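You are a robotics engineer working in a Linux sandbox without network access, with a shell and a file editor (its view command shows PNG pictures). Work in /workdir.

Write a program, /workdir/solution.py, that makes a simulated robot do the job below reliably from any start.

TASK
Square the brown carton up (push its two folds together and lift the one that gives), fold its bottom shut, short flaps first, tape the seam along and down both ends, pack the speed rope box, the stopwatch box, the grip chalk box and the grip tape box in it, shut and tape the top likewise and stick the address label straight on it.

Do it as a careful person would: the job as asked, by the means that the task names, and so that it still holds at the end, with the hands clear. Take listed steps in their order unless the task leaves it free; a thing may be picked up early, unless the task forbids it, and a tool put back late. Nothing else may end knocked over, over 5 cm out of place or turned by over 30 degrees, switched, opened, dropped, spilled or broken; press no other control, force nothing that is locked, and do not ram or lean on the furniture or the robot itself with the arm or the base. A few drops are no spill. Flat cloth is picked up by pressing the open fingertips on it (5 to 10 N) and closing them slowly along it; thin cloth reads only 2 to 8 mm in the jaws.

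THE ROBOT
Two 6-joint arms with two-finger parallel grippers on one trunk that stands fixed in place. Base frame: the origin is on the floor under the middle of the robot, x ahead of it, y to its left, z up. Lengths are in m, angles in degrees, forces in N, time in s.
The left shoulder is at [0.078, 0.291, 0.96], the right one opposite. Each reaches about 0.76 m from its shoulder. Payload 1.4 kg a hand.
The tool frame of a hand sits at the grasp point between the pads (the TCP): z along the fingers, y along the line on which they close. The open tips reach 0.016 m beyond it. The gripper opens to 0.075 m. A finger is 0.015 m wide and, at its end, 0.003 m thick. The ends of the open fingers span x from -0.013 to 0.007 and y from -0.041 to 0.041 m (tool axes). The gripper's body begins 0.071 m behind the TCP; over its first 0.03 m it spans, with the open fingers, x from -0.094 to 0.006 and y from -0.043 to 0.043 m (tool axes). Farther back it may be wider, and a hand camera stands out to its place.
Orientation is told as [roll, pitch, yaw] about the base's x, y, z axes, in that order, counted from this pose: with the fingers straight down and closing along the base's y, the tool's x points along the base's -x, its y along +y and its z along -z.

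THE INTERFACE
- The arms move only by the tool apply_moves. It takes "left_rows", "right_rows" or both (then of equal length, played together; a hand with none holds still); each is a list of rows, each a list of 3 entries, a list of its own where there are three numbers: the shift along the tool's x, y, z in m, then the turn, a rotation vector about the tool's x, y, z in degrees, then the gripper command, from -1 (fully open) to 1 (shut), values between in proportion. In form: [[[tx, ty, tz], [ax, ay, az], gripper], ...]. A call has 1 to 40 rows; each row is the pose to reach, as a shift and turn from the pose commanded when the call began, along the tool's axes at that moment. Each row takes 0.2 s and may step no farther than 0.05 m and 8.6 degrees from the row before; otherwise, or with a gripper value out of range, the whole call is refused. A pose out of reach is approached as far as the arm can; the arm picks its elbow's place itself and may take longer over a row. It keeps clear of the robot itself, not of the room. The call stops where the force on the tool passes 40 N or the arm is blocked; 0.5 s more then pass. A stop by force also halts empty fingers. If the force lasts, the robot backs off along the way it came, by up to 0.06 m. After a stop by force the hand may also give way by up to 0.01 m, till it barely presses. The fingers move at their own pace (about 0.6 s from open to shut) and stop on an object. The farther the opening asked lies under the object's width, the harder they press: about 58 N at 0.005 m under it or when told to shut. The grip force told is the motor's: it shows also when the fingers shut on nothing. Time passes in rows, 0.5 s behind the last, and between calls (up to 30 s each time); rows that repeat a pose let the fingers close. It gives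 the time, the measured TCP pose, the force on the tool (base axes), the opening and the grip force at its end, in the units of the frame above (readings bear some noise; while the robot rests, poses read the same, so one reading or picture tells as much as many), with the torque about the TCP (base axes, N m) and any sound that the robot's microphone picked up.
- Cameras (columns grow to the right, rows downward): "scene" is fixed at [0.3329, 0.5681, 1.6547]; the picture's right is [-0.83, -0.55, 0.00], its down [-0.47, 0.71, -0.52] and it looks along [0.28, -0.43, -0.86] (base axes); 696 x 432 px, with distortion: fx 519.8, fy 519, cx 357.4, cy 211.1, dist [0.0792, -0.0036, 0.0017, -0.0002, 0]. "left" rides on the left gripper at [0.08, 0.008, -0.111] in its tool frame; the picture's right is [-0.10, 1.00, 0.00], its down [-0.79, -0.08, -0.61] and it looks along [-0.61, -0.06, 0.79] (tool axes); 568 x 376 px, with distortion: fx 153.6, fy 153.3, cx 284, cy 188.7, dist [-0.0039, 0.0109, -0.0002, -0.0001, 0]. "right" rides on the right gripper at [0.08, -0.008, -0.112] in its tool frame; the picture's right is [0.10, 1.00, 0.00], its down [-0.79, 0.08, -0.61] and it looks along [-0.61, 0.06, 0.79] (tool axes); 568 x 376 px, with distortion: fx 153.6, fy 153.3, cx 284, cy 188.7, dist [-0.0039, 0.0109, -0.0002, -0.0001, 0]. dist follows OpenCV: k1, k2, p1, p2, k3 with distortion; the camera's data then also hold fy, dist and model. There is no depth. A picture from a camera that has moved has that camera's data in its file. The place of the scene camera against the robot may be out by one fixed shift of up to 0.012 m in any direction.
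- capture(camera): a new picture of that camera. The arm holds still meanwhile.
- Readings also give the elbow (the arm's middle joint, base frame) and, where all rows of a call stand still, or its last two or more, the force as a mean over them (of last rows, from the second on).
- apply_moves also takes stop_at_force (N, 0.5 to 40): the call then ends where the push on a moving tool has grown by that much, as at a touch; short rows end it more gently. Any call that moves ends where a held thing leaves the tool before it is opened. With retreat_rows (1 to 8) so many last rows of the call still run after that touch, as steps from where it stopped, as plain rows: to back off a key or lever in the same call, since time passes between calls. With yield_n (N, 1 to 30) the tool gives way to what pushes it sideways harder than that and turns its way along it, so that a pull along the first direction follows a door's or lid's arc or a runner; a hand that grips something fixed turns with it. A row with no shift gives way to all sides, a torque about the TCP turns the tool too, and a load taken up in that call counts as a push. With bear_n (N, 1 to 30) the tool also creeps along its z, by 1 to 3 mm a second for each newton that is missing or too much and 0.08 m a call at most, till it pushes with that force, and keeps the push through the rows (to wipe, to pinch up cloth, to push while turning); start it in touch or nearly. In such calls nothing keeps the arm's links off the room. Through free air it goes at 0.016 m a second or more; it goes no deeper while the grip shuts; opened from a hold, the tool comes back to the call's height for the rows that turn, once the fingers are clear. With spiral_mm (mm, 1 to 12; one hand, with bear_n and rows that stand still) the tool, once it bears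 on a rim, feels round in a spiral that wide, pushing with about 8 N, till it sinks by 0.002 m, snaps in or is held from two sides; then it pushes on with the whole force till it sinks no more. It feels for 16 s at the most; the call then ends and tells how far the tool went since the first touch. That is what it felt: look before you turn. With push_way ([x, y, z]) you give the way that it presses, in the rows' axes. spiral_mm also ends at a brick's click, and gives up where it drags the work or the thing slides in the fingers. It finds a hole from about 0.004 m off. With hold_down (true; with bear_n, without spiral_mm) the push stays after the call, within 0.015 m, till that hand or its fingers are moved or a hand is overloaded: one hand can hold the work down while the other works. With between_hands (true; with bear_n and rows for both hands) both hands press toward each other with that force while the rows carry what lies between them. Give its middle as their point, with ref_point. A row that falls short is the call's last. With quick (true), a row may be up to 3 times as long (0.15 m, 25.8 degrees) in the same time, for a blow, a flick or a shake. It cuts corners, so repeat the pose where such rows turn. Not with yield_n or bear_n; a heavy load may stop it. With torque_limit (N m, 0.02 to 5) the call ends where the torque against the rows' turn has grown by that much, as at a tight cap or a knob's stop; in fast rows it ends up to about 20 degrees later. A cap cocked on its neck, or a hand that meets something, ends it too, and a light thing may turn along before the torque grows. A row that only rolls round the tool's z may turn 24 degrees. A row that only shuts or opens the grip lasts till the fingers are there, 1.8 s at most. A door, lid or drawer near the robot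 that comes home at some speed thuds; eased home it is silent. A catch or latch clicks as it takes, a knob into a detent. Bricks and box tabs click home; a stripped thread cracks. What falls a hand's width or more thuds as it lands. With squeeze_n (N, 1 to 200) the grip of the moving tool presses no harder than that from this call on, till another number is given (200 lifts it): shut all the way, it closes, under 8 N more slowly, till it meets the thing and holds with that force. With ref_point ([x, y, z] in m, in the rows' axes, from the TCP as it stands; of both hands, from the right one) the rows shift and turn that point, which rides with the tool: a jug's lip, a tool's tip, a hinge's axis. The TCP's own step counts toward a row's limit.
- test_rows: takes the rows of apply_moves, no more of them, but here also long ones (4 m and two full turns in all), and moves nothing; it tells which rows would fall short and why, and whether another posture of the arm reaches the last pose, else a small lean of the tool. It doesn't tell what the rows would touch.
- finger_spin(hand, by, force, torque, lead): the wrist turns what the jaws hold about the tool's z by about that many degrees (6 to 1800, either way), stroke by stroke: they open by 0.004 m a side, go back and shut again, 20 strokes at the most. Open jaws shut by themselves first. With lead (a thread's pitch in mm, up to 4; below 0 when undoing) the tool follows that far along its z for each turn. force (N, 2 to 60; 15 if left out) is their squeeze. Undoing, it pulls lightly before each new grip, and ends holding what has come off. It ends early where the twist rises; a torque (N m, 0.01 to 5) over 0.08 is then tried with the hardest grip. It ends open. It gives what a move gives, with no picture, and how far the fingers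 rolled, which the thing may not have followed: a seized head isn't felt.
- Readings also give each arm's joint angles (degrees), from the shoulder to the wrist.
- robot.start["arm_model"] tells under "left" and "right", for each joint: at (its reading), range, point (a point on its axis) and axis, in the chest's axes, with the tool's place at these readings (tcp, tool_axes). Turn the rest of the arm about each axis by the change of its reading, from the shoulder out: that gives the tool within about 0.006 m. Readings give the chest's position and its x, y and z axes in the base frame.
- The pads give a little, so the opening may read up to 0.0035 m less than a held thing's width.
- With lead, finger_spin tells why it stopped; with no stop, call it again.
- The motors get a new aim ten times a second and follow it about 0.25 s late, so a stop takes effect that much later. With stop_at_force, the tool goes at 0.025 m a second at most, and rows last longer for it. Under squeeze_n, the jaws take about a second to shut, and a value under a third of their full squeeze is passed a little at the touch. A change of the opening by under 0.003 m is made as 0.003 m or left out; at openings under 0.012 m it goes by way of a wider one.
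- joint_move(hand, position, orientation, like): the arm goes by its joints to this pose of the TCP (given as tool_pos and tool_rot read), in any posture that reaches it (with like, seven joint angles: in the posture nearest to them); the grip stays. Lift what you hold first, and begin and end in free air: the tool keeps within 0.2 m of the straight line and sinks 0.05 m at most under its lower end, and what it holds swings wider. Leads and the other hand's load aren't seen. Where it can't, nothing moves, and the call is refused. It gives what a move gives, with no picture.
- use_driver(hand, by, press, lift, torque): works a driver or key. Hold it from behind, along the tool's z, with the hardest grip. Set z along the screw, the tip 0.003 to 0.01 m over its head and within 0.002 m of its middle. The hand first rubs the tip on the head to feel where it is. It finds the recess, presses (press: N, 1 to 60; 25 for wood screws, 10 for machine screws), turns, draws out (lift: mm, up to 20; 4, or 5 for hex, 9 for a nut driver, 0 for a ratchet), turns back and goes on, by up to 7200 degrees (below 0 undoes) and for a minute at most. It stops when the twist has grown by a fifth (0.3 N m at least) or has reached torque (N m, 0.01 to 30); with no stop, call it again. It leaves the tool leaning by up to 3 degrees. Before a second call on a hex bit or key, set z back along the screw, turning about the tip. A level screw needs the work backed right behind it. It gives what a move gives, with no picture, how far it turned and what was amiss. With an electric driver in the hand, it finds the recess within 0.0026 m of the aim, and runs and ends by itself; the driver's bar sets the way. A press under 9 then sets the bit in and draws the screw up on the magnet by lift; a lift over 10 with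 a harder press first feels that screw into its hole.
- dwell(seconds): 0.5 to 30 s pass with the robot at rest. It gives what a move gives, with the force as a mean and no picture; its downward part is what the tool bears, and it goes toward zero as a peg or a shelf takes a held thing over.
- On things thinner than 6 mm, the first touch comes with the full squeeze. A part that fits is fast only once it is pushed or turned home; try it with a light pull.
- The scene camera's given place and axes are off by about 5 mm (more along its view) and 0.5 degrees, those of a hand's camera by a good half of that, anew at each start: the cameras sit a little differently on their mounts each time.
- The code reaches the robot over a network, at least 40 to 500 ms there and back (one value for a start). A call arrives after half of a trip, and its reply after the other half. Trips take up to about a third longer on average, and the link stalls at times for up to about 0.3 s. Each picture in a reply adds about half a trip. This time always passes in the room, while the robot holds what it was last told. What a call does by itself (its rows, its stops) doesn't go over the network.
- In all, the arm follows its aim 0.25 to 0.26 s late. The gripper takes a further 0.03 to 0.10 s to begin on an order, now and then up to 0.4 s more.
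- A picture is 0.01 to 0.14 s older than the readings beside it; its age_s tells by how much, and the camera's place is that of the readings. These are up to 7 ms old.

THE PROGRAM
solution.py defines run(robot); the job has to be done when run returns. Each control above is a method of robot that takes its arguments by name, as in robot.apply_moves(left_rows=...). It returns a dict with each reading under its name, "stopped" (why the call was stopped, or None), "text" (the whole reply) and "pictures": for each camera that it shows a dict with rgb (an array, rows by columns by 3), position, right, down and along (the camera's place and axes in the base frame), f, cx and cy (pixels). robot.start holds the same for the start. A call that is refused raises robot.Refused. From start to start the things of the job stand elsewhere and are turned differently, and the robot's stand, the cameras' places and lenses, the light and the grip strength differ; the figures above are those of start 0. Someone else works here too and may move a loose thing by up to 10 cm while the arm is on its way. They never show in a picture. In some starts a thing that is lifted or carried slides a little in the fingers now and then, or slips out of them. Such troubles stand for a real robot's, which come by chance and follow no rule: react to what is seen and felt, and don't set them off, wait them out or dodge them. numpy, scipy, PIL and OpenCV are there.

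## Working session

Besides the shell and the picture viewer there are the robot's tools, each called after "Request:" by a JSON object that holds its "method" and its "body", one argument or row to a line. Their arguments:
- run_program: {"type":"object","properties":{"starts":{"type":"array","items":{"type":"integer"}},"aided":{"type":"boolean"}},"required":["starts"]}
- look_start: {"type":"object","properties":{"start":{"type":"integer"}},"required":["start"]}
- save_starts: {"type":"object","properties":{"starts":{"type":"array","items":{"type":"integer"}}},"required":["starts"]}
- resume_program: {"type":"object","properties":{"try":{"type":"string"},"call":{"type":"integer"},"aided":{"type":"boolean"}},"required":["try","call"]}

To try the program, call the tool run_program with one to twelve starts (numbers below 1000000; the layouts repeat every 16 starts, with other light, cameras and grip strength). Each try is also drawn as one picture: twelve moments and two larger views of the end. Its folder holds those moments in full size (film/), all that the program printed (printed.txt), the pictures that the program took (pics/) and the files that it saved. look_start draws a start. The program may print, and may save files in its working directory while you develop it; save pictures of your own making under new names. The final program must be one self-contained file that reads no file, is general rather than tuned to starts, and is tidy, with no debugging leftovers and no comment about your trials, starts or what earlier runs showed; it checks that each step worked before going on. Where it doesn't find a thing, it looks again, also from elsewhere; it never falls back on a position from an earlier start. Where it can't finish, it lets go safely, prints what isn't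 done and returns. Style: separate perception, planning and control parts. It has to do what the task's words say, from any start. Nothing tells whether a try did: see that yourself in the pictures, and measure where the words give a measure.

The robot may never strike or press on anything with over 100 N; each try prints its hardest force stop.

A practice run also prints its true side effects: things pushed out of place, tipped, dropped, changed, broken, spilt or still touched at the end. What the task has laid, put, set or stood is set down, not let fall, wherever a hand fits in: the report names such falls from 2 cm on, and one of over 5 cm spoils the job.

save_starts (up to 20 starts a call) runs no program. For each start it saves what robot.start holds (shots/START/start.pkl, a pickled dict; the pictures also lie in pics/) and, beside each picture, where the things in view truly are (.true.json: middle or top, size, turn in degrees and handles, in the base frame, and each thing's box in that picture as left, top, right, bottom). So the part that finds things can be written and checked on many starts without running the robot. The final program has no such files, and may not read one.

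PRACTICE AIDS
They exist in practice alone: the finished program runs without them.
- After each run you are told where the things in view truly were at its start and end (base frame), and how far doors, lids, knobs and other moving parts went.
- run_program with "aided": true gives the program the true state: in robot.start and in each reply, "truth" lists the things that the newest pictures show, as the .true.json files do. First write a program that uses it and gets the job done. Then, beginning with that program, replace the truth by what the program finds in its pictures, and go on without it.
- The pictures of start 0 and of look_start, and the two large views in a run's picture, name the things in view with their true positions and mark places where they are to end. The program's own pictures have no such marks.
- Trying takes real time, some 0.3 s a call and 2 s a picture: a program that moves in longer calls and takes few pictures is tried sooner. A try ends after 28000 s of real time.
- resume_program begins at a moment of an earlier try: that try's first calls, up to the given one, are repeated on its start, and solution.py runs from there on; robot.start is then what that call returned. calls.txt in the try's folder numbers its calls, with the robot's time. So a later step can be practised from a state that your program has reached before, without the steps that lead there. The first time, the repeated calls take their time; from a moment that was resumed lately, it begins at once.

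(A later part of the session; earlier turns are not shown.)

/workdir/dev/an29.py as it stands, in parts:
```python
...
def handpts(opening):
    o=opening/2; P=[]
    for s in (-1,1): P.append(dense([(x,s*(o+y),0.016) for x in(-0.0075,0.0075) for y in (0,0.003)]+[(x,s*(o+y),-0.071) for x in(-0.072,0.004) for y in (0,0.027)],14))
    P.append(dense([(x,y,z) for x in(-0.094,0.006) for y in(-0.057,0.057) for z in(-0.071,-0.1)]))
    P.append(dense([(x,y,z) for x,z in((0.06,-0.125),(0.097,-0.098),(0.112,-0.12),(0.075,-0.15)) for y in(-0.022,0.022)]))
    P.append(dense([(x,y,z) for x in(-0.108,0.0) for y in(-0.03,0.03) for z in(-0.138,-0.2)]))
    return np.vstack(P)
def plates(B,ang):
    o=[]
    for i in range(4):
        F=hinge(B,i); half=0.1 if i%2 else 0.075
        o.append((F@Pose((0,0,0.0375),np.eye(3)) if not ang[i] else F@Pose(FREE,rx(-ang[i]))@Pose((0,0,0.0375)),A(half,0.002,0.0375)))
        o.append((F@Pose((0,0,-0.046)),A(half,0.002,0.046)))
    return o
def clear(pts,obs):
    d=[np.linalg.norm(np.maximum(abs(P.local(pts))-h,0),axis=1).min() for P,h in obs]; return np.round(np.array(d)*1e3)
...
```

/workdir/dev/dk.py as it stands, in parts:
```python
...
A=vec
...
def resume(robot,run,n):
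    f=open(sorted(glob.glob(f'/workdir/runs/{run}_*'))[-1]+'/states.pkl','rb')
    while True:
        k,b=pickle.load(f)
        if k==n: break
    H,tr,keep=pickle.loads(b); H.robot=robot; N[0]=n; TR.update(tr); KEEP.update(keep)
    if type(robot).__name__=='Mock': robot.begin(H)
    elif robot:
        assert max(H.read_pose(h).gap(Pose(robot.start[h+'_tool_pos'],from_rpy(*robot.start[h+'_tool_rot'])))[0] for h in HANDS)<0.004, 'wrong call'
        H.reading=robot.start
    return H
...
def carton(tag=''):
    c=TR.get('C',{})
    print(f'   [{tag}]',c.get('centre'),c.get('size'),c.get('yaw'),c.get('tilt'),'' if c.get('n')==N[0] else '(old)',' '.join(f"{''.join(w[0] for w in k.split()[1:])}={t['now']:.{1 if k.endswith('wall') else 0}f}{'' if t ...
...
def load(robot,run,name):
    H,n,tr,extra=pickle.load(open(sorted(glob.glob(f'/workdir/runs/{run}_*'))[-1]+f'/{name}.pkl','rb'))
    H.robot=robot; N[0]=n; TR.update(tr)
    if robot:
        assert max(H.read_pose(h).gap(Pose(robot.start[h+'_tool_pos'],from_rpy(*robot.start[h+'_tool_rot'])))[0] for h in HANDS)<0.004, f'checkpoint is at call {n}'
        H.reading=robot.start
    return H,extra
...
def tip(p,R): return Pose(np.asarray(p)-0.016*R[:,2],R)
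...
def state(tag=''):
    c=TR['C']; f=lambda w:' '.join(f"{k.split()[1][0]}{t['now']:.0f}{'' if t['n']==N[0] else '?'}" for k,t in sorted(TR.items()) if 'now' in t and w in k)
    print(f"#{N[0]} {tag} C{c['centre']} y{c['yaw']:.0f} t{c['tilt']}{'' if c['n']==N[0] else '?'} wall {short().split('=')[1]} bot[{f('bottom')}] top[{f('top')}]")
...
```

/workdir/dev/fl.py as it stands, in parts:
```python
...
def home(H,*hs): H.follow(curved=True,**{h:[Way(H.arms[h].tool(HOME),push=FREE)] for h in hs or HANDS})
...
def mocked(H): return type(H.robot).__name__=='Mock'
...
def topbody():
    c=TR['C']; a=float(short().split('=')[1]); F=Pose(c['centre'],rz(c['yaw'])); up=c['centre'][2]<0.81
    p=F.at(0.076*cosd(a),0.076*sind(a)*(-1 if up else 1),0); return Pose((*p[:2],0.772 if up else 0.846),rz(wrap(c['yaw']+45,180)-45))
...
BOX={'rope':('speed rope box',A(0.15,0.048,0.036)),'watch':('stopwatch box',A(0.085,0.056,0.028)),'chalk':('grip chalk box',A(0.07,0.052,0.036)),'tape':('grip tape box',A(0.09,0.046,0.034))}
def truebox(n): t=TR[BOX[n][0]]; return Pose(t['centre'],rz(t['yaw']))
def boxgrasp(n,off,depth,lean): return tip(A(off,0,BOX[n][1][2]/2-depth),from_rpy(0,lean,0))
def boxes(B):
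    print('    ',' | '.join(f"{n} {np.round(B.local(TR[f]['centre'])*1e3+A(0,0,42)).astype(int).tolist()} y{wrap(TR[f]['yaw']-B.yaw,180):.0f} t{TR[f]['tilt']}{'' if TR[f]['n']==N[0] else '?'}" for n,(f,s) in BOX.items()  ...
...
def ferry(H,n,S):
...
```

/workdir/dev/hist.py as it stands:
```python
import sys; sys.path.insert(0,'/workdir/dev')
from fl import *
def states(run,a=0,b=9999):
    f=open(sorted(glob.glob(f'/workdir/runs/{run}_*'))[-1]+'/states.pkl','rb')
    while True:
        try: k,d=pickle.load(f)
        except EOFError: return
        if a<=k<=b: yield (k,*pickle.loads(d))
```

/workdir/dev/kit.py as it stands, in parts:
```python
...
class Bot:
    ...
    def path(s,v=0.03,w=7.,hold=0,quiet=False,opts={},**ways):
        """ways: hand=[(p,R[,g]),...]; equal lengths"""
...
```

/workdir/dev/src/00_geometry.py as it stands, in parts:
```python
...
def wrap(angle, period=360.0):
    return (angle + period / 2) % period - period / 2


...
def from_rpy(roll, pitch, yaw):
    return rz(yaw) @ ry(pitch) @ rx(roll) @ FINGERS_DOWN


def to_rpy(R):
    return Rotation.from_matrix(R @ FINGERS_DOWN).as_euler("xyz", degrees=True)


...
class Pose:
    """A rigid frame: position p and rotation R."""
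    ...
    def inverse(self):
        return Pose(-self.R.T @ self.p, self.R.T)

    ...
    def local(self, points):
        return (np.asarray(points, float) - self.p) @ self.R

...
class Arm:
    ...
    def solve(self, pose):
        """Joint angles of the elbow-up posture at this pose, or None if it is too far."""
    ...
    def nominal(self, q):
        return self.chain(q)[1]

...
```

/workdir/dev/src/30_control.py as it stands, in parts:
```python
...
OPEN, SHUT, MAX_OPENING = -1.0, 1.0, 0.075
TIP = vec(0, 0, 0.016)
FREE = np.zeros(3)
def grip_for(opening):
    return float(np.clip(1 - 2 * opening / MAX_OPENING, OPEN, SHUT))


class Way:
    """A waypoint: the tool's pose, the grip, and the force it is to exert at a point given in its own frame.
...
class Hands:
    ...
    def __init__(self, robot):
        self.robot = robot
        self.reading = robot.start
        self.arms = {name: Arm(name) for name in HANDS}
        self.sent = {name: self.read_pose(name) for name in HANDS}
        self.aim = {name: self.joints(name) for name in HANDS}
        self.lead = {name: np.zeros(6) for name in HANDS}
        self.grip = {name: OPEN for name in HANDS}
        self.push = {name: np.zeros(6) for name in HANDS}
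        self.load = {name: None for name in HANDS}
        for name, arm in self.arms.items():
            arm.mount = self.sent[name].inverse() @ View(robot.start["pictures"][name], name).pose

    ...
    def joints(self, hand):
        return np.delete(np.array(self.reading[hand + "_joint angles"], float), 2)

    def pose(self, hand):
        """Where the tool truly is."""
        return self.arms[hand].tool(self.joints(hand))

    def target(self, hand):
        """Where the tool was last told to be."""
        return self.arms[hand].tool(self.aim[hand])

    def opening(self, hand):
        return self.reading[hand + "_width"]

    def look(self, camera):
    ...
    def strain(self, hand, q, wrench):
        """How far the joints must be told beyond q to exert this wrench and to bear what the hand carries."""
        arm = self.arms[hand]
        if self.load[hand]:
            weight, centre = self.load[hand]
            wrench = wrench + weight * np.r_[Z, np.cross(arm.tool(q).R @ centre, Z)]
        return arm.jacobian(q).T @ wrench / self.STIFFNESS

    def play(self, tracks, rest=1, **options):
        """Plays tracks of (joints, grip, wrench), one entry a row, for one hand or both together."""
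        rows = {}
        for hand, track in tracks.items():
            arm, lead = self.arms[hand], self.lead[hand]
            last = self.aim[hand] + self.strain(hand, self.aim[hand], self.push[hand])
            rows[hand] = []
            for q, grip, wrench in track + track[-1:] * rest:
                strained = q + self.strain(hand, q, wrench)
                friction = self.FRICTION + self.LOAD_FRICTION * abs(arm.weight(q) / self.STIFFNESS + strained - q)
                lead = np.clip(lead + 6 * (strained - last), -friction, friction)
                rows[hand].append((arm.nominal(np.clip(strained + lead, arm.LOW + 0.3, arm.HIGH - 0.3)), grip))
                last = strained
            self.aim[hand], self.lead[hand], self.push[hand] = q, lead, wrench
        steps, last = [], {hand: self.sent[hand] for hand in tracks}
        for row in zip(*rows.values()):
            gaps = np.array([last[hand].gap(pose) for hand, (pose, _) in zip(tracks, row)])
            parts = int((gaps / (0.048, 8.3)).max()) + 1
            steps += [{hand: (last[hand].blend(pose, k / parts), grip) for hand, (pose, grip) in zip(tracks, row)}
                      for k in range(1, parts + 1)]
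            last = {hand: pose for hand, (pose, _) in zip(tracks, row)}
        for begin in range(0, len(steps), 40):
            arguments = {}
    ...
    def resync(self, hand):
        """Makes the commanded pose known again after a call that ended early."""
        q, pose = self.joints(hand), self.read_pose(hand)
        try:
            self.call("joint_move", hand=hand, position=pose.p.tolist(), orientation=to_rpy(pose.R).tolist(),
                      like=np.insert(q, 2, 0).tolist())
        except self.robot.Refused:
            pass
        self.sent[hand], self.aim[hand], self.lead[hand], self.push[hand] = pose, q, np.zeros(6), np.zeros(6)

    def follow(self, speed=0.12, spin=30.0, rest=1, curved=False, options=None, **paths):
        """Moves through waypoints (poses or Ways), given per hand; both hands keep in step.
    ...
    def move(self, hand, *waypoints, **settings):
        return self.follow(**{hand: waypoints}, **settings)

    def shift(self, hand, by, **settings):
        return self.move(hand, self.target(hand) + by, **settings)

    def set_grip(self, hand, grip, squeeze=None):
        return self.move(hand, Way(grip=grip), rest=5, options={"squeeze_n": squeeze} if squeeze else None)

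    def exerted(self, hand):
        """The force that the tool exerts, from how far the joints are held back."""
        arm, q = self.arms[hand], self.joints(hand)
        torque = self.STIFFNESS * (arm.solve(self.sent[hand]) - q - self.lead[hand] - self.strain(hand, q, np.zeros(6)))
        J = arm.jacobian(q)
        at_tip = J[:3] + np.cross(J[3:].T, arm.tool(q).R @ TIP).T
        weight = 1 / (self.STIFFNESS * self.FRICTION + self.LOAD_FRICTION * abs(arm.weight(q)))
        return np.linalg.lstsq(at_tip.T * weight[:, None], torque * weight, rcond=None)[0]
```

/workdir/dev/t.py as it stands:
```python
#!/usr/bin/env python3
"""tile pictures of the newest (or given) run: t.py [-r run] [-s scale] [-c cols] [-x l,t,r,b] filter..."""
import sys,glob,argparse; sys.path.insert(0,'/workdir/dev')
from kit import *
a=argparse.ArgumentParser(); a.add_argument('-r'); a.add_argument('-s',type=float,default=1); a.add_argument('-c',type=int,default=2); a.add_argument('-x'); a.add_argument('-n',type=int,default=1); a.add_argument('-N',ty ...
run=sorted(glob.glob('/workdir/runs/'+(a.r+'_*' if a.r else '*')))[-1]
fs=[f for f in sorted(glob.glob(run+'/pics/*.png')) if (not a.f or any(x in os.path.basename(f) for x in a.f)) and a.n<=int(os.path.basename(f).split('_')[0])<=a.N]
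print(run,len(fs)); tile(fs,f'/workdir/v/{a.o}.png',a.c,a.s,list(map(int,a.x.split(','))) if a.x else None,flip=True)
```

```bash
cd /workdir
python3 - <<'E'
import re
p='/workdir/dev/src/30_control.py'; s=open(p).read()
s=s.replace("""        self.grip = {name: OPEN for name in HANDS}
""","""        self.trim = {name: np.zeros(6) for name in HANDS}
        self.grip = {name: OPEN for name in HANDS}
""")
s=s.replace("""            arm, lead = self.arms[hand], self.lead[hand]
""","""            arm, lead, trim = self.arms[hand], self.lead[hand], self.trim[hand]
""")
s=s.replace("""                rows[hand].append((arm.nominal(np.clip(strained + lead, arm.LOW + 0.3, arm.HIGH - 0.3)), grip))
                last = strained
            self.aim[hand], self.lead[hand], self.push[hand] = q, lead, wrench
""","""                trim = trim * np.exp(-abs(strained - last) / 12)
                rows[hand].append((arm.nominal(np.clip(strained + lead + trim, arm.LOW + 0.3, arm.HIGH - 0.3)), grip))
                last = strained
            self.aim[hand], self.lead[hand], self.trim[hand], self.push[hand] = q, lead, trim, wrench
""")
s=s.replace("""        self.sent[hand], self.aim[hand], self.lead[hand], self.push[hand] = pose, q, np.zeros(6), np.zeros(6)
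""","""        self.sent[hand], self.aim[hand] = pose, q
        self.lead[hand], self.trim[hand], self.push[hand] = np.zeros((3, 6))
""")
s=s.replace("""    def set_grip(""","""    def lag(self, hand):
        \"\"\"By how much the fingertips fall short of their target.\"\"\"
        return self.target(hand).at(TIP) - self.pose(hand).at(TIP)

    def settle(self, *hands):
        \"\"\"In free air, trims away what the hands fall short of their targets.\"\"\"
        for _ in range(3):
            off = [hand for hand in hands if np.linalg.norm(self.lag(hand)) > 0.0015]
            if not off:
                return
            for hand in off:
                self.trim[hand] = np.clip(self.trim[hand] + self.aim[hand] - self.joints(hand), -2, 2)
            self.follow(**{hand: [Way()] for hand in off})

    def set_grip(""")
s=s.replace("(arm.solve(self.sent[hand]) - q - self.lead[hand] - self.strain(hand, q, np.zeros(6)))","(arm.solve(self.sent[hand]) - q - self.lead[hand] - self.trim[hand]\n                                   - self.strain(hand, q, np.zeros(6)))")
open(p,'w').write(s)
p='/workdir/dev/dk.py'; s=open(p).read()
s=s.replace("    H,tr,keep=pickle.loads(b); H.robot=robot;","    H,tr,keep=pickle.loads(b); H.__dict__.setdefault('trim',{h:np.zeros(6) for h in HANDS}); H.robot=robot;")
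open(p,'w').write(s)
E
cat > solution.py <<'E'
import sys; sys.path.insert(0,'/workdir/dev')
from fl import *
def run(robot):
    H=resume(robot,'070',453); h='right'; ez=H.arms[h].eased
    def see(tag): H.look(h); c=topbody(); print(f'#{N[0]}',tag,np.round(c.p[:2],3),round(c.yaw),np.round(H.exerted(h),1),np.round((H.pose(h).p-H.target(h).p)*1e3),end=''); boxes(c)
    B=topbody(); cross=lambda x,y,z,lean=-8:ez(B@tip(A(x,y,z-0.043),from_rpy(0,lean,-90)))
    H.move(h,cross(0,0.036,0.026,4),speed=0.03,rest=2); see('pushed'); H.move(h,cross(0,0,0.03,-4),cross(0,-0.015,0.19))
    S=Pose((0.38,0.05,0.72))
    for n,x,y in (('chalk',0.036,-0.02),('watch',-0.036,-0.025),('tape',0,-0.025)):
        size=BOX[n][1]; home(H,h)
        ferry(H,n,S); H.look(h); b=truebox(n); B=topbody()
        if mocked(H): b=S+0.02*Z
        b=Pose(b.p,rz(wrap(b.yaw,180))); g=boxgrasp(n,-0.01,0.012,-8); P=b@g
        H.move(h,Way(ez(P+0.2*Z),grip_for(0.075)),curved=True); H.move(h,ez(P+0.05*Z)); H.move(h,P+0.02*Z,speed=0.06,rest=2); H.settle(h); H.move(h,P,speed=0.06,rest=2); H.set_grip(h,SHUT,25); print(H.opening(h))
        H.load[h]=(1.1,g.local(FREE))
        D=lambda dx,dy,dz:ez(B@Pose((x*dx,y+dy,-0.043+size[2]/2+dz),rz(-90))@g)
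        H.move(h,ez(P+0.03*Z),ez(P+0.19*Z)); H.move(h,D(0.5,0.015,0.17),curved=True); H.move(h,D(0.7,0.015,0.1),D(1,0.015,0.05),D(1,0,0.046),speed=0.08,rest=2); see('in'); H.settle(h); see('settled')
        H.move(h,D(1,0,0.004),speed=0.04,rest=2); see('down'); H.load[h]=None; H.set_grip(h,grip_for(size[1]+0.007)); H.shift(h,0.025*Z)
        if n=='watch':
            H.move(h,Way(cross(0.001,-0.018,0.05),SHUT),rest=3); H.settle(h); see('over'); H.move(h,cross(0.001,-0.018,0.018),speed=0.04,rest=2); see('between')
            H.move(h,*[Way(grip=grip_for(w)) for w in np.arange(0.015,0.069,0.006)],rest=3); see('spread'); H.move(h,Way(grip=grip_for(0.05)))
        H.move(h,cross(0,-0.015,0.06),cross(0,-0.015,0.19)); see('out')
    H.look('scene'); state(); home(H,h)
E
python3 dev/mock.py
```

```text
mock ok, calls 553 clock 1032.2
```

Request:
{"method": "resume_program", "body": {
  "try": "070_start9",
  "call": 453,
  "aided": true
}}

```text
start 9: the program ran to its end; ended at 1069 s after 115 calls; force stops 0; side effects: none; picture: runs/071_start9/film.png
truly, at the start (base frame, m): brown carton middle [0.385, 0.005, 0.724], turned -90.0 degrees; speed rope box middle [0.447, 0.346, 0.738], turned 101.0 degrees; brown carton inside top [0.343, 0.005, 0.8], turned -90.0 degrees; stopwatch box middle [0.315, 0.2, 0.734], turned 3.0 degrees; grip chalk box middle [0.476, 0.181, 0.738], turned 15.0 degrees; grip tape box middle [0.598, 0.126, 0.737], turned -85.0 degrees; address label middle [0.586, -0.26, 0.795], turned -90.0 degrees; red tape gun middle [0.414, -0.426, 0.749], turned 10.0 degrees; brown carton left bottom flap middle [0.303, 0.03, 0.73], turned to 0.0 degrees (shut 90.0, open 0.0); brown carton left wall middle [0.385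, 0.03, 0.73], turned to 2.0 degrees (shut 90.0, open 0.0); brown carton front bottom flap middle [0.299, 0.005, 0.724], turned to 0.0 degrees (shut 90.0, open 0.0); brown carton left top flap middle [0.467, 0.03, 0.73], turned to 0.0 degrees (shut 90.0, open 0.0); brown carton front top flap middle [0.471, 0.005, 0.724], turned to 0.0 degrees (shut 90.0, open 0.0); brown carton right bottom flap middle [0.303, -0.17, 0.726], turned to -0.0 degrees (shut 90.0, open 0.0); game ball middle [0.305, -0.715, 0.733], turned 90.0 degrees; brown carton right wall middle [0.385, -0.17, 0.726], turned to 2.0 degrees (shut 90.0, open 0.0)
truly, at the end (base frame, m): brown carton middle [0.415, -0.256, 0.772], turned 176.0 degrees; speed rope box middle [0.405, -0.127, 0.747], turned -4.0 degrees; brown carton inside top [0.42, -0.179, 0.73], turned 176.0 degrees; stopwatch box middle [0.379, -0.206, 0.743], turned -91.0 degrees; grip chalk box middle [0.485, -0.206, 0.747], turned -97.0 degrees; grip tape box middle [0.438, -0.206, 0.752], turned -97.0 degrees; address label middle [0.586, -0.26, 0.795], turned -90.0 degrees; brown carton front top flap middle [0.413, -0.285, 0.845], turned to -49.6 degrees (shut 90.0, open 0.0); brown carton left top flap middle [0.519, -0.186, 0.854], turned to -0.0 degrees (shut 90.0, open 0.0); brown carton right top flap middle [0.315, -0.173, 0.854], turned to -0.3 degrees (shut 90.0, open 0.0); brown carton back top flap middle [0.421, -0.071, 0.842], turned to -54.0 degrees (shut 90.0, open 0.0); brown carton left wall middle [0.519, -0.186, 0.772], turned to 87.4 degrees (shut 90.0, open 0.0); brown carton right wall middle [0.315, -0.172, 0.772], turned to 87.4 degrees (shut 90.0, open 0.0); brown carton back wall middle [0.419, -0.102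, 0.772], turned to 92.6 degrees (shut 90.0, open 0.0); brown carton front bottom flap middle [0.418, -0.218, 0.724], turned to 90.0 degrees (shut 90.0, open 0.0); brown carton left bottom flap middle [0.48, -0.185, 0.727], turned to 89.7 degrees (shut 90.0, open 0.0)
truly, parts that move: brown carton left bottom flap turns from 90 (shut) to 0 (open) degrees: 0 at the start, 0 to 89.7 on the way, 89.7 at the end; brown carton left wall turns from 90 (shut) to 0 (open) degrees: 2 at the start, 2 to 87.4 on the way, 87.4 at the end; brown carton front bottom flap turns from 90 (shut) to 0 (open) degrees: 0 at the start, 0 to 90 on the way, 90 at the end; brown carton left top flap turns from 90 (shut) to 0 (open) degrees: 0 at the start, 0 to 0 on the way, -0 at the end; brown carton front top flap turns from 90 (shut) to 0 (open) degrees: 0 at the start, -61.7 to 0 on the way, -49.6 at the end; brown carton right bottom flap turns from 90 (shut) to 0 (open) degrees: -0 at the start, -0 to 89.7 on the way, 89.7 at the end; brown carton right wall turns from 90 (shut) to 0 (open) degrees: 2 at the start, 2 to 87.4 on the way, 87.4 at the end; brown carton right top flap turns from 90 (shut) to 0 (open) degrees: -0.3 at the start, -0.3 to -0.3 on the way, -0.3 at the end
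. -2.]     rope [-14, 53, 17] y0 t0 | chalk [35, -22, 58] y-90 t1
#485 down [ 0.417 -0.177] -2 [ 0.5  0.2 -0.9] [-2. -1. -1.]     rope [-14, 53, 17] y0 t0 | chalk [35, -22, 18] y-90 t1
#489 out [ 0.417 -0.177] -2 [ 0.2 -0.2  0.4] [-2.  3. -1.]     rope [-14, 53, 17] y0 t0 | chalk [35, -22, 17] y-90 t0
  grab left 0.0548 14.6
  weight [-0.  -0.2  0.1]
0.0539
#512 in [ 0.417 -0.177] -2 [-0.1  0.3 -0.5] [ 1. -2.  1.]     rope [-14, 53, 17] y0 t0 | watch [-35, -27, 57] y-89 t1 | chalk [35, -22, 17] y-90 t0
#516 settled [ 0.417 -0.177] -2 [-0.1  0.1  0. ] [ 1. -0.  1.]     rope [-14, 53, 17] y0 t0 | watch [-35, -27, 57] y-89 t1 | chalk [35, -22, 17] y-90 t0
#518 down [ 0.417 -0.177] -2 [ 0.6  0.8 -2.4] [-2. -3.  1.]     rope [-14, 53, 17] y0 t0 | watch [-38, -30, 16] y-89 t0 | chalk [35, -22, 17] y-90 t0
#525 over [ 0.417 -0.177] -2 [-0.1 -0.  -0.2] [ 1. -1. -1.]     rope [-14, 53, 17] y0 t0 | watch [-38, -30, 13] y-89 t0 | chalk [35, -22, 17] y-90 t0
#527 between [ 0.417 -0.177] -2 [-0.2 -0.  -1.2] [3. 0. 6.]     rope [-14, 53, 17] y0 t0 | watch [-38, -30, 13] y-89 t0 | chalk [35, -22, 17] y-90 t0
#529 spread [ 0.418 -0.179] -4 [-0.5 -0.2 -0.7] [6. 1. 5.]     rope [-15, 51, 17] y0 t0 | watch [-38, -32, 13] y-88 t0 | chalk [69, -21, 17] y86 t0
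#532 out [ 0.419 -0.179] -4 [-0.  -0.2 -0.5] [-0.  0.  2.]     rope [-16, 51, 17] y0 t0 | watch [-39, -32, 13] y-88 t0 | chalk [68, -21, 17] y87 t0
  grab left 0.0452 9.4
  weight [0.  0.5 0.3]
0.0441
#555 in [ 0.419 -0.18 ] -4 [ 0.1  0.5 -1.6] [ 2. -2.  3.]     rope [-16, 52, 17] y0 t0 | watch [-39, -31, 13] y-88 t0 | chalk [68, -21, 17] y87 t0 | tape [0, -28, 61] y-89 t1
#559 settled [ 0.419 -0.18 ] -4 [-0.   0.1  0.7] [-2. -2. -0.]     rope [-16, 52, 17] y0 t0 | watch [-39, -31, 13] y-88 t0 | chalk [68, -21, 17] y87 t0 | tape [-1, -29, 59] y-89 t1
#561 down [ 0.419 -0.18 ] -4 [  1.3   1.1 -11.5] [12.  3. 16.]     rope [-17, 52, 17] y0 t0 | watch [-30, -28, 14] y-89 t9 | chalk [68, -20, 17] y87 t0 | tape [11, -24, 39] y-90 t7
   !! 563 apply_moves stopped in row 3 (right hand): the held thing left the tool; the commanded pose is now the measured one ['stopped in row 3 (right hand): the held thing left the tool; the commanded pose is now the measured one']
#566 out [ 0.417 -0.18 ] -4 [0.  0.1 0.2] [-1. -0.  0.]     rope [-16, 52, 17] y0 t0 | watch [-36, -29, 13] y-87 t0 | chalk [70, -21, 17] y87 t0 | tape [23, -24, 22] y87 t81
#567  C[0.415, -0.256, 0.772] y176 t90 wall 87.4 bot[b90? f90 l90? r90] top[b-54 f-50 l-0 r-0]
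```

```bash
cd /workdir/dev; cat > an30.py <<'E'
from an29 import *
B=Pose((0.42,-0.18,0.772))
for a in (-50,-62):
 obs=plates(B,(0,a,0,a))
 for z in (0.014,0.024):
  for lean in (0,-4,-8,-12):
        o=[]
        for u in (-0.02,-0.015,-0.01,-0.005,0,0.005,0.01,0.015):
            R=from_rpy(0,lean,-90); P=B@tip(A(0,u,-0.043+z),R)
            c=clear(P.at(handpts(0.062)),obs); o.append(f'{c[2:4].min():.0f}/{c[6:].min():.0f}')
        print(a,z,lean,o)
E
python3 an30.py; python3 t.py -r 071 -c 3 -s 0.8 right | tail -1; ls ../runs/071_start9/pics | grep png | head -40 | tr '\n' ' '
```

```text
-50 0.014 0 ['26/0', '22/0', '19/0', '16/0', '13/0', '10/0', '6/1', '3/4']
-50 0.014 -4 ['15/0', '12/0', '9/0', '6/0', '2/3', '0/6', '0/9', '0/13']
-50 0.014 -8 ['5/0', '2/2', '0/5', '0/9', '0/12', '0/15', '0/18', '0/21']
-50 0.014 -12 ['0/8', '0/11', '0/14', '0/17', '0/21', '0/24', '0/27', '0/30']
-50 0.024 0 ['33/0', '30/0', '27/0', '24/0', '21/2', '17/5', '14/8', '11/11']
-50 0.024 -4 ['23/0', '20/1', '17/4', '13/7', '10/11', '7/14', '4/17', '1/20']
-50 0.024 -8 ['13/7', '9/10', '6/13', '3/16', '0/19', '0/23', '0/26', '0/29']
-50 0.024 -12 ['2/15', '0/19', '0/22', '0/25', '0/28', '0/31', '0/35', '0/38']
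-62 0.014 0 ['30/0', '28/0', '26/0', '23/0', '21/0', '18/1', '16/3', '14/5']
-62 0.014 -4 ['20/0', '18/0', '16/2', '13/5', '11/7', '9/9', '6/12', '4/14']
-62 0.014 -8 ['10/5', '8/8', '6/11', '3/13', '1/15', '0/18', '0/20', '0/22']
-62 0.014 -12 ['0/11', '0/16', '0/19', '0/21', '0/23', '0/26', '0/28', '0/31']
-62 0.024 0 ['39/0', '37/0', '34/3', '32/5', '30/7', '27/10', '25/12', '23/14']
-62 0.024 -4 ['29/4', '27/8', '24/11', '22/13', '20/16', '17/18', '15/20', '13/23']
-62 0.024 -8 ['19/9', '17/14', '14/18', '12/22', '10/24', '7/26', '5/29', '3/31']
-62 0.024 -12 ['9/15', '7/20', '4/25', '2/29', '0/32', '0/35', '0/37', '0/39']
/workdir/runs/071_start9 20
517_right.png 520_right.png 532_right.png 545_right.png 549_right.png 551_right.png 555_right.png 567_right.png 579_right.png 583_right.png 585_right.png 593_right.png 595_right.png 597_right.png 600_right.png 611_right.png 624_right.png 628_right.png 630_right.png 635_right.png 636_scene.png 
```

```bash
cd /workdir/dev; cat > /tmp/h.py <<'E'
from hist import *
for run,a in (('069',435),('070',435),('071',453)):
  for k,H,tr,keep in states(run,a):
    f=tr['C front top flap']; b=tr['C back top flap']
    if f['n']==k:
        TR.update(tr); B=topbody(); P=H.pose('right'); L=B.inverse()@P; t=L.at(TIP)
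        if np.linalg.norm(t[:2])<0.08 and t[2]<0.05: print(run,k,f['now'],b['now'],b['n']==k,np.round((t+A(0,0,0.043))*1e3),np.round(to_rpy(L.R)),np.round(L.at(-0.094,0,-0.071)*1e3+A(0,0,43)))
E
PYTHONPATH=. python3 /tmp/h.py; python3 t.py -r 071 -c 2 -s 1 -n 595 -N 600 right
```

```text
/workdir/runs/071_start9 3Traceback (most recent call last):
  File "/tmp/h.py", line 1, in <module>
    from hist import *
  File "/workdir/dev/hist.py", line 2, in <module>
    from fl import *
  File "/workdir/dev/fl.py", line 1, in <module>
    from dk import *
  File "/workdir/dev/dk.py", line 5, in <module>
    for f in sorted(glob.glob('/workdir/dev/src/*.py')): exec(compile(open(f).read(),f,'exec'),sol.__dict__)
                                                         ~~~~^^^^^^^^^^^^^^^^^^^^^^^^^^^^^^^^^^^^^^^^^^^^^^^
  File "/workdir/dev/src/00_geometry.py", line 1, in <module>
    import cv2
ModuleNotFoundError: No module named 'cv2'
```

View /workdir/v/a.png

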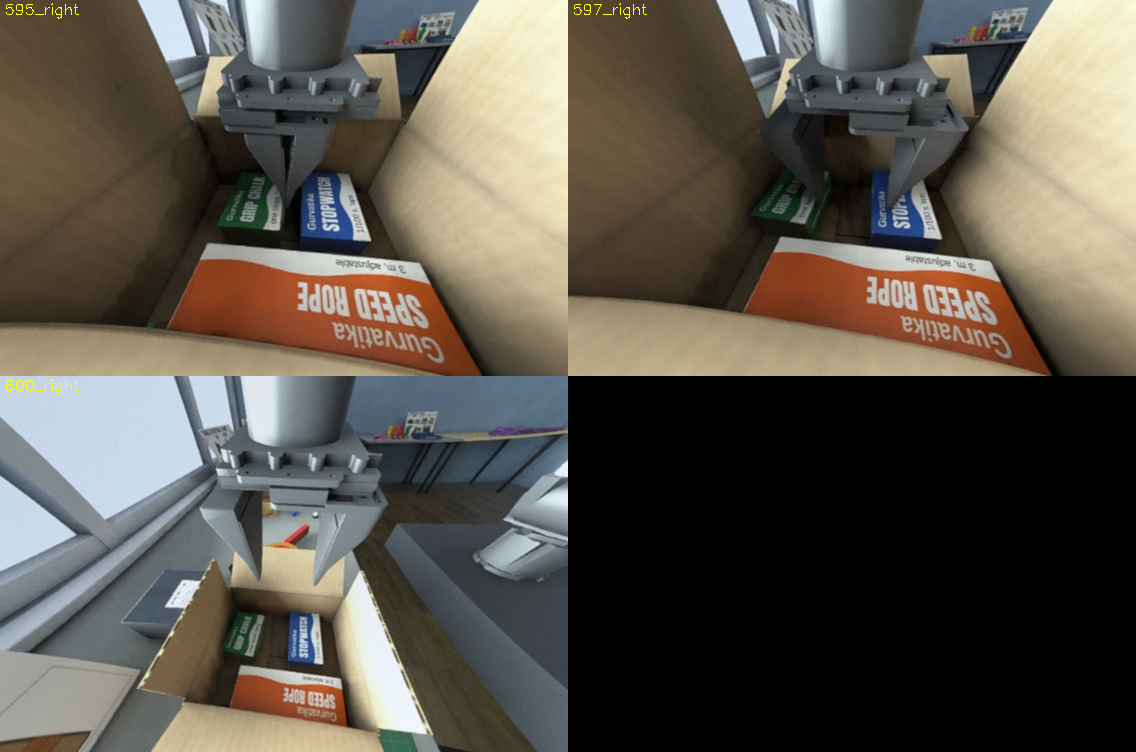

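```bash
cd /workdir/dev; cp /tmp/h.py h1.py; python3 h1.py
```

```text
069 442 -49.8 -54.4 True [-59.  20.  80.] [-0. 14. -0.] [ 53.  20. 142.]
069 443 -49.8 -54.4 True [-59.  20.  80.] [-0. 14. -0.] [ 53.  20. 142.]
069 444 -49.8 -54.4 True [-60.  19.  45.] [-0. 14. -0.] [ 52.  19. 107.]
069 445 -49.8 -54.4 True [-60.  19.  45.] [-0. 14. -0.] [ 52.  19. 107.]
069 446 -49.8 -54.4 True [-58.  20.  35.] [-0. 13. -0.] [53. 20. 98.]
069 447 -49.8 -54.4 True [-58.  20.  35.] [-0. 13. -0.] [53. 20. 98.]
069 448 -49.8 -54.4 True [-57.  21.  34.] [ 0. 13.  0.] [54. 21. 98.]
069 452 -52.8 -54.4 False [ -2. -21.  25.] [ -0. -10. -90.] [ -2. -98. 128.]
069 453 -52.8 -54.4 False [ -2. -21.  25.] [ -0. -10. -90.] [ -2. -98. 128.]
069 454 -67.5 -54.4 False [-2. -9. 23.] [ -1.  -3. -90.] [ -1. -97. 116.]
069 455 -67.5 -54.4 False [-2. -9. 23.] [ -1.  -3. -90.] [ -1. -97. 116.]
070 442 -49.8 -54.4 True [-56.   6.  73.] [-0.  8.  0.] [ 49.   6. 147.]
070 443 -49.8 -54.4 True [-56.   6.  73.] [-0.  8.  0.] [ 49.   6. 147.]
070 444 -49.8 -54.4 True [-56.   6.  25.] [-0.  8.  0.] [49.  6. 98.]
070 445 -49.8 -54.4 True [-56.   6.  25.] [-0.  8.  0.] [49.  6. 98.]
070 446 -49.8 -54.4 True [-57.   6.  24.] [-0.  8.  0.] [48.  6. 98.]
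070 450 -53.9 -54.4 False [ -2. -32.  27.] [ -1. -12. -90.] [  -1. -105.  132.]
070 451 -53.9 -54.4 False [ -2. -32.  27.] [ -1. -12. -90.] [  -1. -105.  132.]
070 472 -50.0 -54.4 True [ 28. -18.  72.] [ -0.  -8. -90.] [ 28. -98. 172.]
070 473 -50.0 -54.4 True [ 28. -18.  72.] [ -0.  -8. -90.] [ 28. -98. 172.]
070 474 -52.5 -54.4 False [ 28. -19.  26.] [ -1.  -9. -90.] [ 28. -99. 126.]
070 475 -52.5 -54.4 False [ 28. -19.  26.] [ -1.  -9. -90.] [ 28. -99. 126.]
070 476 -52.6 -54.4 False [ 28. -19.  26.] [ -1.  -9. -90.] [ 28. -98. 126.]
070 477 -50.0 -54.4 True [ 32. -19.  55.] [  0.  -9. -91.] [ 31. -99. 155.]
070 478 -50.0 -54.4 False [-13. -21.  48.] [ -0.  -9. -90.] [ -13. -101.  149.]
070 479 -54.7 -54.4 False [ -2. -22.  26.] [ -4.  -9. -88.] [   6. -101.  127.]
070 480 -54.7 -54.4 False [ -2. -22.  26.] [ -4.  -9. -88.] [   6. -101.  127.]
070 500 -49.9 -54.3 True [-29. -13.  69.] [ -0.  -8. -92.] [-32. -93. 168.]
070 501 -49.9 -54.3 True [-29. -13.  69.] [ -0.  -8. -92.] [-32. -93. 168.]
070 502 -49.9 -54.3 False [-28.  -9.  26.] [ -0.  -7. -92.] [-31. -91. 124.]
070 503 -49.9 -54.3 False [-28.  -9.  26.] [ -0.  -7. -92.] [-31. -91. 124.]
070 504 -49.9 -54.3 False [-31.  -9.  27.] [ -1.  -7. -92.] [-33. -91. 125.]
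070 505 -49.9 -54.3 True [-30. -12.  45.] [ -0.  -8. -92.] [-33. -93. 145.]
070 506 -49.9 -54.3 False [  2. -17.  49.] [ -2.  -8. -91.] [  4. -97. 148.]
070 507 -49.8 -54.3 False [-10. -12.  49.] [  6.  -7. -94.] [-24. -94. 146.]
070 508 -49.8 -54.3 False [-10. -12.  49.] [  6.  -7. -94.] [-24. -94. 146.]
070 528 -49.8 -54.2 True [-1. -8. 81.] [ -1.  -8. -92.] [ -2. -89. 180.]
070 529 -49.8 -54.2 True [-1. -8. 81.] [ -1.  -8. -92.] [ -2. -89. 180.]
070 530 -49.8 -54.2 False [  3. -10.  43.] [  0.  -8. -92.] [  0. -91. 142.]
070 531 -49.8 -54.2 False [  3. -10.  43.] [  0.  -8. -92.] [  0. -91. 142.]
070 532 -49.8 -54.2 False [  2. -11.  29.] [ -0.  -8. -92.] [ -1. -92. 128.]
070 533 -49.8 -54.2 False [  1. -11.  52.] [ -0.  -8. -92.] [ -2. -92. 151.]
071 478 -49.9 -54.4 True [ 37. -13.  72.] [ -0.  -8. -90.] [ 37. -94. 172.]
071 479 -49.9 -54.4 True [ 37. -13.  72.] [ -0.  -8. -90.] [ 37. -94. 172.]
071 480 -49.9 -54.4 True [ 38. -12.  71.] [  0.  -8. -90.] [ 37. -93. 170.]
071 481 -49.9 -54.4 True [ 35. -11.  68.] [  0.  -8. -90.] [ 35. -92. 167.]
071 482 -49.9 -54.4 True [ 34. -11.  68.] [ -0.  -8. -90.] [ 35. -92. 167.]
071 483 -49.9 -54.4 True [ 34. -11.  68.] [ -0.  -8. -90.] [ 35. -92. 167.]
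071 484 -49.9 -54.4 False [ 33. -11.  27.] [ -1.  -8. -90.] [ 35. -91. 127.]
071 485 -49.9 -54.4 False [ 33. -11.  27.] [ -1.  -8. -90.] [ 35. -91. 127.]
071 486 -49.9 -54.4 False [ 35. -10.  26.] [ -0.  -8. -90.] [ 36. -91. 125.]
071 487 -49.9 -54.4 True [ 35. -11.  53.] [ -0.  -8. -90.] [ 36. -92. 153.]
071 511 -49.9 -54.4 True [-35. -17.  63.] [  0.  -8. -90.] [-35. -98. 162.]
071 512 -49.9 -54.4 True [-35. -17.  63.] [  0.  -8. -90.] [-35. -98. 162.]
071 513 -49.9 -54.4 True [-35. -17.  63.] [  0.  -8. -90.] [-35. -97. 162.]
071 514 -49.9 -54.4 True [-34. -16.  63.] [  0.  -8. -90.] [-35. -97. 162.]
071 515 -49.9 -54.4 True [-35. -15.  63.] [  0.  -8. -90.] [-35. -96. 162.]
071 516 -49.9 -54.4 True [-35. -15.  63.] [  0.  -8. -90.] [-35. -96. 162.]
071 517 -60.6 -54.4 False [-39. -18.  21.] [ -1.  -9. -90.] [-37. -98. 122.]
071 518 -60.7 -54.4 False [-39. -18.  21.] [ -1.  -9. -90.] [-37. -98. 122.]
071 519 -61.6 -54.4 False [-37. -18.  21.] [ -0.  -9. -90.] [-36. -97. 122.]
071 520 -50.0 -54.4 True [-36. -18.  44.] [ -0.  -9. -90.] [-36. -97. 144.]
071 521 -50.0 -54.4 False [ -2. -20.  47.] [ -1.  -9. -90.] [ -1. -99. 147.]
071 522 -50.0 -54.4 False [ -2. -19.  48.] [ -1.  -8. -90.] [ -0. -99. 148.]
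071 523 -50.0 -54.4 False [ -2. -18.  48.] [ -1.  -8. -90.] [ -0. -99. 148.]
071 524 -50.0 -54.4 False [  2. -19.  49.] [ -0.  -8. -90.] [   2. -100.  148.]
071 525 -50.0 -54.4 False [  2. -19.  49.] [ -0.  -8. -90.] [   2. -100.  148.]
071 526 -59.3 -54.4 False [  5. -17.  24.] [  1.  -8. -90.] [  2. -99. 122.]
071 527 -59.3 -54.4 False [  5. -17.  24.] [  1.  -8. -90.] [  2. -99. 122.]
071 528 -61.7 -54.4 False [  7. -15.  23.] [  2.  -7. -88.] [  7. -97. 121.]
071 529 -61.7 -54.4 False [  7. -15.  23.] [  2.  -7. -88.] [  7. -97. 121.]
071 530 -61.1 -54.4 False [  5. -14.  23.] [  1.  -7. -88.] [  5. -97. 122.]
071 554 -50.0 -54.3 False [  2. -16.  71.] [  0.  -8. -90.] [  1. -97. 170.]
071 555 -50.0 -54.3 False [  2. -16.  71.] [  0.  -8. -90.] [  1. -97. 170.]
071 556 -49.9 -54.3 False [ -0. -17.  67.] [  0.  -8. -90.] [ -1. -97. 166.]
071 557 -49.9 -54.3 False [ -1. -16.  67.] [  0.  -8. -90.] [ -1. -97. 166.]
071 558 -49.9 -54.3 False [ -2. -16.  68.] [ -0.  -8. -90.] [ -1. -96. 167.]
071 559 -49.9 -54.3 False [ -2. -16.  68.] [ -0.  -8. -90.] [ -1. -96. 167.]
071 560 -49.6 -54.3 False [ 12. -10.  42.] [  2.  -7. -90.] [ 10. -92. 140.]
071 561 -49.6 -54.3 False [ 12. -10.  42.] [  2.  -7. -90.] [ 10. -92. 140.]
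071 562 -49.6 -54.3 False [ 14. -10.  29.] [  2.  -7. -90.] [ 11. -92. 127.]
071 563 -49.6 -54.3 False [  2. -13.  51.] [ -0.  -8. -90.] [  3. -95. 150.]
071 564 -49.6 -54.3 False [  2. -13.  51.] [ -0.  -8. -90.] [  3. -95. 150.]
```

```bash
cd /workdir
cat dev/an27.py | head -40; echo ....; cat dev/an28.py | head -40; for r in 057 058 059 060 063; do echo "## $r"; tail -n +3 runs/${r}_start9/solution.py; done
```

```text
from fl import *
from an9 import truth
for k in range(16):
    T=truth(k)
    for n in('speed rope box','stopwatch box','grip chalk box','grip tape box'):
        t=T[n]; c=A(*t['centre']); o={}
        for h in HANDS:
            best=None
            L=t['size'][0]/2-0.018
            for roll in (0,5,-5,10,-10,15,-15,20,-20):
              for dyaw in (0,8,-8):
                ok=[(abs(lam),lam,off) for lam in range(-50,46,5) for f in (0,180) for off in(0,L,-L) if ARMS[h].margin(tip(c+off*rz(t['yaw'])[:,0],rz(t['yaw']+f+dyaw)@rx(roll)@from_rpy(0,lam,0)))>3]
                if ok and best is None: best=(roll,dyaw,min(ok)[1])
            o[h[0]]=best
        if o['l'] is None or o['l'][:2]!=(0,0) or c[1]<0.05: print(k,n,c[:2],t['yaw'],o)
....
from fl import *
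a=ARMS['right']
for j7 in (0,60,90):
  print('J7',j7)
  for z in (0.74,0.755,0.8,0.85,0.92):
    print(' z',z,[max([l for l in range(-60,40,2) if a.margin(tip(A(0.06+r,-0.3,z),ry(l)@from_rpy(0,0,j7)))>2],default=None) for r in (0.3,0.35,0.4,0.45,0.5,0.55,0.6,0.65,0.7,0.74)])
## 057
def run(robot):
    H=resume(robot,'046',177); mock=hasattr(robot,'MOCK')
    B0=Pose((0.445,-0.052,0.846),rz(-89)); B=Pose((0.485,-0.06,0.846),rz(-35))
    def see(tag): H.look('scene'); state(tag); force(H)
    H.move('right',H.target('right')+A(-0.03,-0.1,0.04)); home(H,'right')
    G=B0.inverse()@H.target('left')
    H.move('left',Way(push=FREE),*[B0.blend(B,t)@G for t in (0.25,0.5,0.75,1)],speed=0.06,rest=3)
    leave(H,'left'); H.look('left'); state('turned')
    if not mock: B=truebody()
    print(B.p,B.yaw)
    far=turn_flap(H,B,'left',1,68,lambda t:0); next(far)
    H.move('right',Way(presser(B,0.1),OPEN),curved=True); H.move('right',presser(B,0.03),Way(presser(B,0),push=-3*Z),speed=0.06,rest=3); see('pressed')
    next(far)
    H.move('right',Way(presser(B,0.02)-0.01*B.R[:,1],push=FREE),presser(B,0.1),presser(B,0.1)-0.15*B.R[:,1],speed=0.08)
    next(far); see('far')
    H.shift('left',0.04*Z-0.05*B.R[:,1]-0.02*B.R[:,0])
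    for _ in turn_flap(H,B,'left',-1,68,lambda t:0): pass
    H.look('left'); state('near')
    if not mock: B=truebody()
    def ways(th,M,r=0.055,out=0,up=0):
        w={h:sidefold(B,h,th,r,out) for h in HANDS}; print('  clear',round(between(w['left'][0],w['right'][0]),3),[round(ARMS[h].margin(w[h][0])) for h in HANDS])
        return {h:[Way(T+up*Z,SHUT,M/r*n)] for h,(T,n) in w.items()}
    H.shift('left',0.06*Z)
    H.follow(curved=True,**ways(28,0,out=0.015,up=0.04)); H.follow(speed=0.06,rest=2,**ways(28,0,out=0.012))
    for th,M in ((35,.1),(45,.25),(60,.32),(75,.33),(92,.4)): H.follow(speed=0.04,rest=1,**ways(th,M))
    see('shut')
    for th in (70,50): H.follow(speed=0.05,**ways(th,0))
    H.follow(**ways(45,0,out=0.03,up=0.02)); see('free')
    home(H,'right')
    takegun(H,truegun(),GN); H.shift('right',0.04*Z); putgun(H,Pose(A(0.42,-0.44,0.749),rz(58)),GN); H.look('right')
    takegun(H,Pose(A(0.42,-0.44,0.749),rz(58)) if mock else truegun(),GR); H.shift('right',0.12*Z,rest=3); H.look('left')
    if not mock: B=truebody()
    H.move('left',Way(astride(B,45,0.04)[0],OPEN),curved=True); H.move('left',astride(B,45,0.005)[0],speed=0.05)
    H.move('left',*[Way(*astride(B,th),push=-f*Z) for th,f in ((55,5),(65,9),(75,12),(85,14),(90,16))],speed=0.04,rest=3); see('straddle'); H.look('left'); print(B.p,B.yaw)
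## 058
def run(robot):
    H=resume(robot,'057',237)
    def see(tag): H.look('scene'); state(tag); force(H)
    B=truebody(); print(B.p,B.yaw)
    H.move('left',Way(astride(B,45,0.04)[0],OPEN),curved=True); H.move('left',astride(B,45,0.005)[0],speed=0.05)
    H.move('left',*[Way(*astride(B,th),push=-f*Z) for th,f in ((55,5),(65,9),(75,12),(85,14),(90,16))],speed=0.04,rest=3); see('straddle'); H.look('left')
    B=truebody(); print(B.p,B.yaw)
    T=Taper(H,B,B.yaw+180); st=T.step; T.hold=16; W=T.W
    st(-0.14,0.03,80,look=False,curved=True,speed=0.1); st(-0.135,-0.05,85,look=False); st(-0.115,-0.05,85,(5,0)); st(-0.115,-0.005,85,(5,0),False)
    st(-0.115,0.0,85,(1,0),False); st(-0.112,0.024,82,look=False); st(-0.09,0.022,80,look=False); st(-0.09,0.012,80,(0,-5),False); st(-0.04,0.012,80,(1,-5),False); st(0.0,0.012,80,(1,-5))
    T.hold=0
    H.move('left',Way(push=FREE),H.target('left')+0.03*Z,Way(H.target('left')+0.04*Z+0.03*B.R[:,1],SHUT),holder(W,0.03),speed=0.08); H.move('left',holder(W),Way(push=-12*Z),speed=0.05,rest=2); T.see('holder')
    T.hold=12
    st(0.05,0.012,60,(1,-5),False); st(0.09,0.012,45,(1,-5)); st(0.097,0.012,42,(0,-1),False); st(0.125,0.02,38,look=False); st(0.125,-0.008,38,look=False); st(0.115,-0.01,38,(-5,0)); st(0.115,-0.05,38,(-5,0))
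    st(0.115,-0.05,50,(-3,0)); st(0.12,-0.05,62,(-3,0)); st(0.15,-0.05,62)
    T.tile(60)
## 059
def run(robot):
    H=resume(robot,'058',267)
    B=Pose((0.4861,-0.0667,0.846),rz(-31))
    T=Taper(H,B,149); st=T.step; T.hold=12
    st(0.124,-0.03,34); st(0.115,-0.03,34,(-1.5,0)); st(0.115,-0.03,34,(-3,0),False); st(0.115,-0.052,34,(-3,0))
    st(0.115,-0.052,48,(-3,0)); st(0.12,-0.052,62,(-3,0)); st(0.14,-0.052,62); st(0.15,0.02,62)
    T.tile(50)
## 060
def run(robot):
    H=resume(robot,'059',289)
    def see(tag): H.look('scene'); state(tag); force(H); print('     inside',TR['C inside']['top'])
    H.move('left',Way(push=FREE),H.target('left')+A(0,0.03,0.05)); H.move('left',H.arms['left'].tool(A(-15,25,75,50,80,0)),curved=True)
    H.shift('right',0.04*Z)
    G=Pose((0.42,-0.44,0.749),rz(58)); H.move('right',(G+0.25*Z)@GR,curved=True); putgun(H,G,GR); home(H); H.look('left'); H.look('scene')
    B=truebody(); print(B.p,B.yaw)
    HD={'left':(90,78),'right':(75,70)}
    def ways(B,t,roll,f,out=0,up=0):
        return {h:[Way(sidetip(B,h,-0.028,27,HD[h][0]+t*(HD[h][1]-HD[h][0]),-38-roll,out)+up*Z,SHUT,SG[h]*f*B.R[:,1]+(0.45*Z if 0 else 0))] for h in HANDS}
    def seq(*ws,**k): H.follow(**{h:[w[h][0] for w in ws] for h in HANDS},**k)
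    seq(ways(B,0,0,0,0.04,0.1),curved=True); seq(ways(B,0,0,0,0.02),speed=0.08); seq(ways(B,0,0,0),speed=0.04); seq(ways(B,0,0,6),rest=2); see('held')
    E=Pose((0.45,-0.07,0.846))
    for h in HANDS: H.load[h]=(0.45,TIP)
    seq(*[ways(B.blend(E,t)+0.01*Z,t,0,6) for t in (0,0.5,1)],ways(E+0.055*Z,1,0,6),speed=0.06,rest=2); see('lifted')
    for r in (45,90,135,180,195):
        seq(ways(E+0.055*Z,1,r,6),spin=35,rest=2); see(r)
    seq(ways(E-0.018*Z,1,195,6),speed=0.05,rest=2); see('down')
    for h in HANDS: H.load[h]=None
    seq(ways(E-0.018*Z,1,195,0),ways(E-0.018*Z,1,195,0,0.025),speed=0.04); seq(ways(E-0.018*Z,1,170,0,0.06,0.12)); see('free')
## 063
def run(robot):
    H=resume(robot,'062',367)
    def see(tag): H.look('scene'); state(tag); force(H); print('     inside',TR['C inside'].get('top'),TR['C inside'].get('centre'))
    def seq(*ws,**k): H.follow(**{h:[w[h] for w in ws] for h in HANDS},**k)
    def ways(p,yaw,th,f,out=0,down=0):
        R=rz(yaw); return {h:Way(tip(p-SG[h]*(0.080+out)*R[:,1],R@from_rpy(SG[h]*40,-th,0)),SHUT,SG[h]*f*R[:,1]-down*Z) for h in HANDS}
    t=TR['C inside']; p=A(*t['top'][:2],0.834); yaw=t['yaw']
    # corners relative to the grip in the rolling plane (x,z)
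    pts=np.array([(x,z) for x in(-0.103,0.103) for z in(-0.112,0.063)])
    E=A(0.45,-0.07,0)
    for step in (0,1):
        hgt=lambda a:0.722-(pts@A(-sind(a+90*step),cosd(a+90*step))).min()
        seq(ways(p+0.05*Z,yaw,70,0,0.04),curved=True); seq(ways(p,yaw,70,0,0.015),speed=0.08); seq(ways(p,yaw,70,0),speed=0.04); seq(ways(p,yaw,70,9),rest=2); see('held')
        for h in HANDS: H.load[h]=(0.45,TIP)
        seq(ways(p+0.012*Z,yaw,70,9),*[ways(A(*(p+(E-p)*min(1,a/40))[:2],hgt(a)+0.012),yaw*max(0,1-a/40),70-a,9) for a in (10,20,30,40)],speed=0.06,rest=2); see(40)
        seq(*[ways(E+(hgt(a)+0.012)*Z,0,70-a,9) for a in (50,60,70,80,85)],speed=0.06,rest=2); see(85)
        for h in HANDS: H.load[h]=None
        p=E+hgt(90)*Z; yaw=0
        seq(ways(p,0,-15,9),ways(p,0,-15,5,0,1),speed=0.03,rest=2); see('down')
        seq(ways(p,0,-15,0),ways(p,0,-15,0,0.03),speed=0.04); see('free')
        seq(ways(p+0.06*Z,0,10,0,0.05))
    home(H); see('end'); H.look('left'); H.look('right')
```

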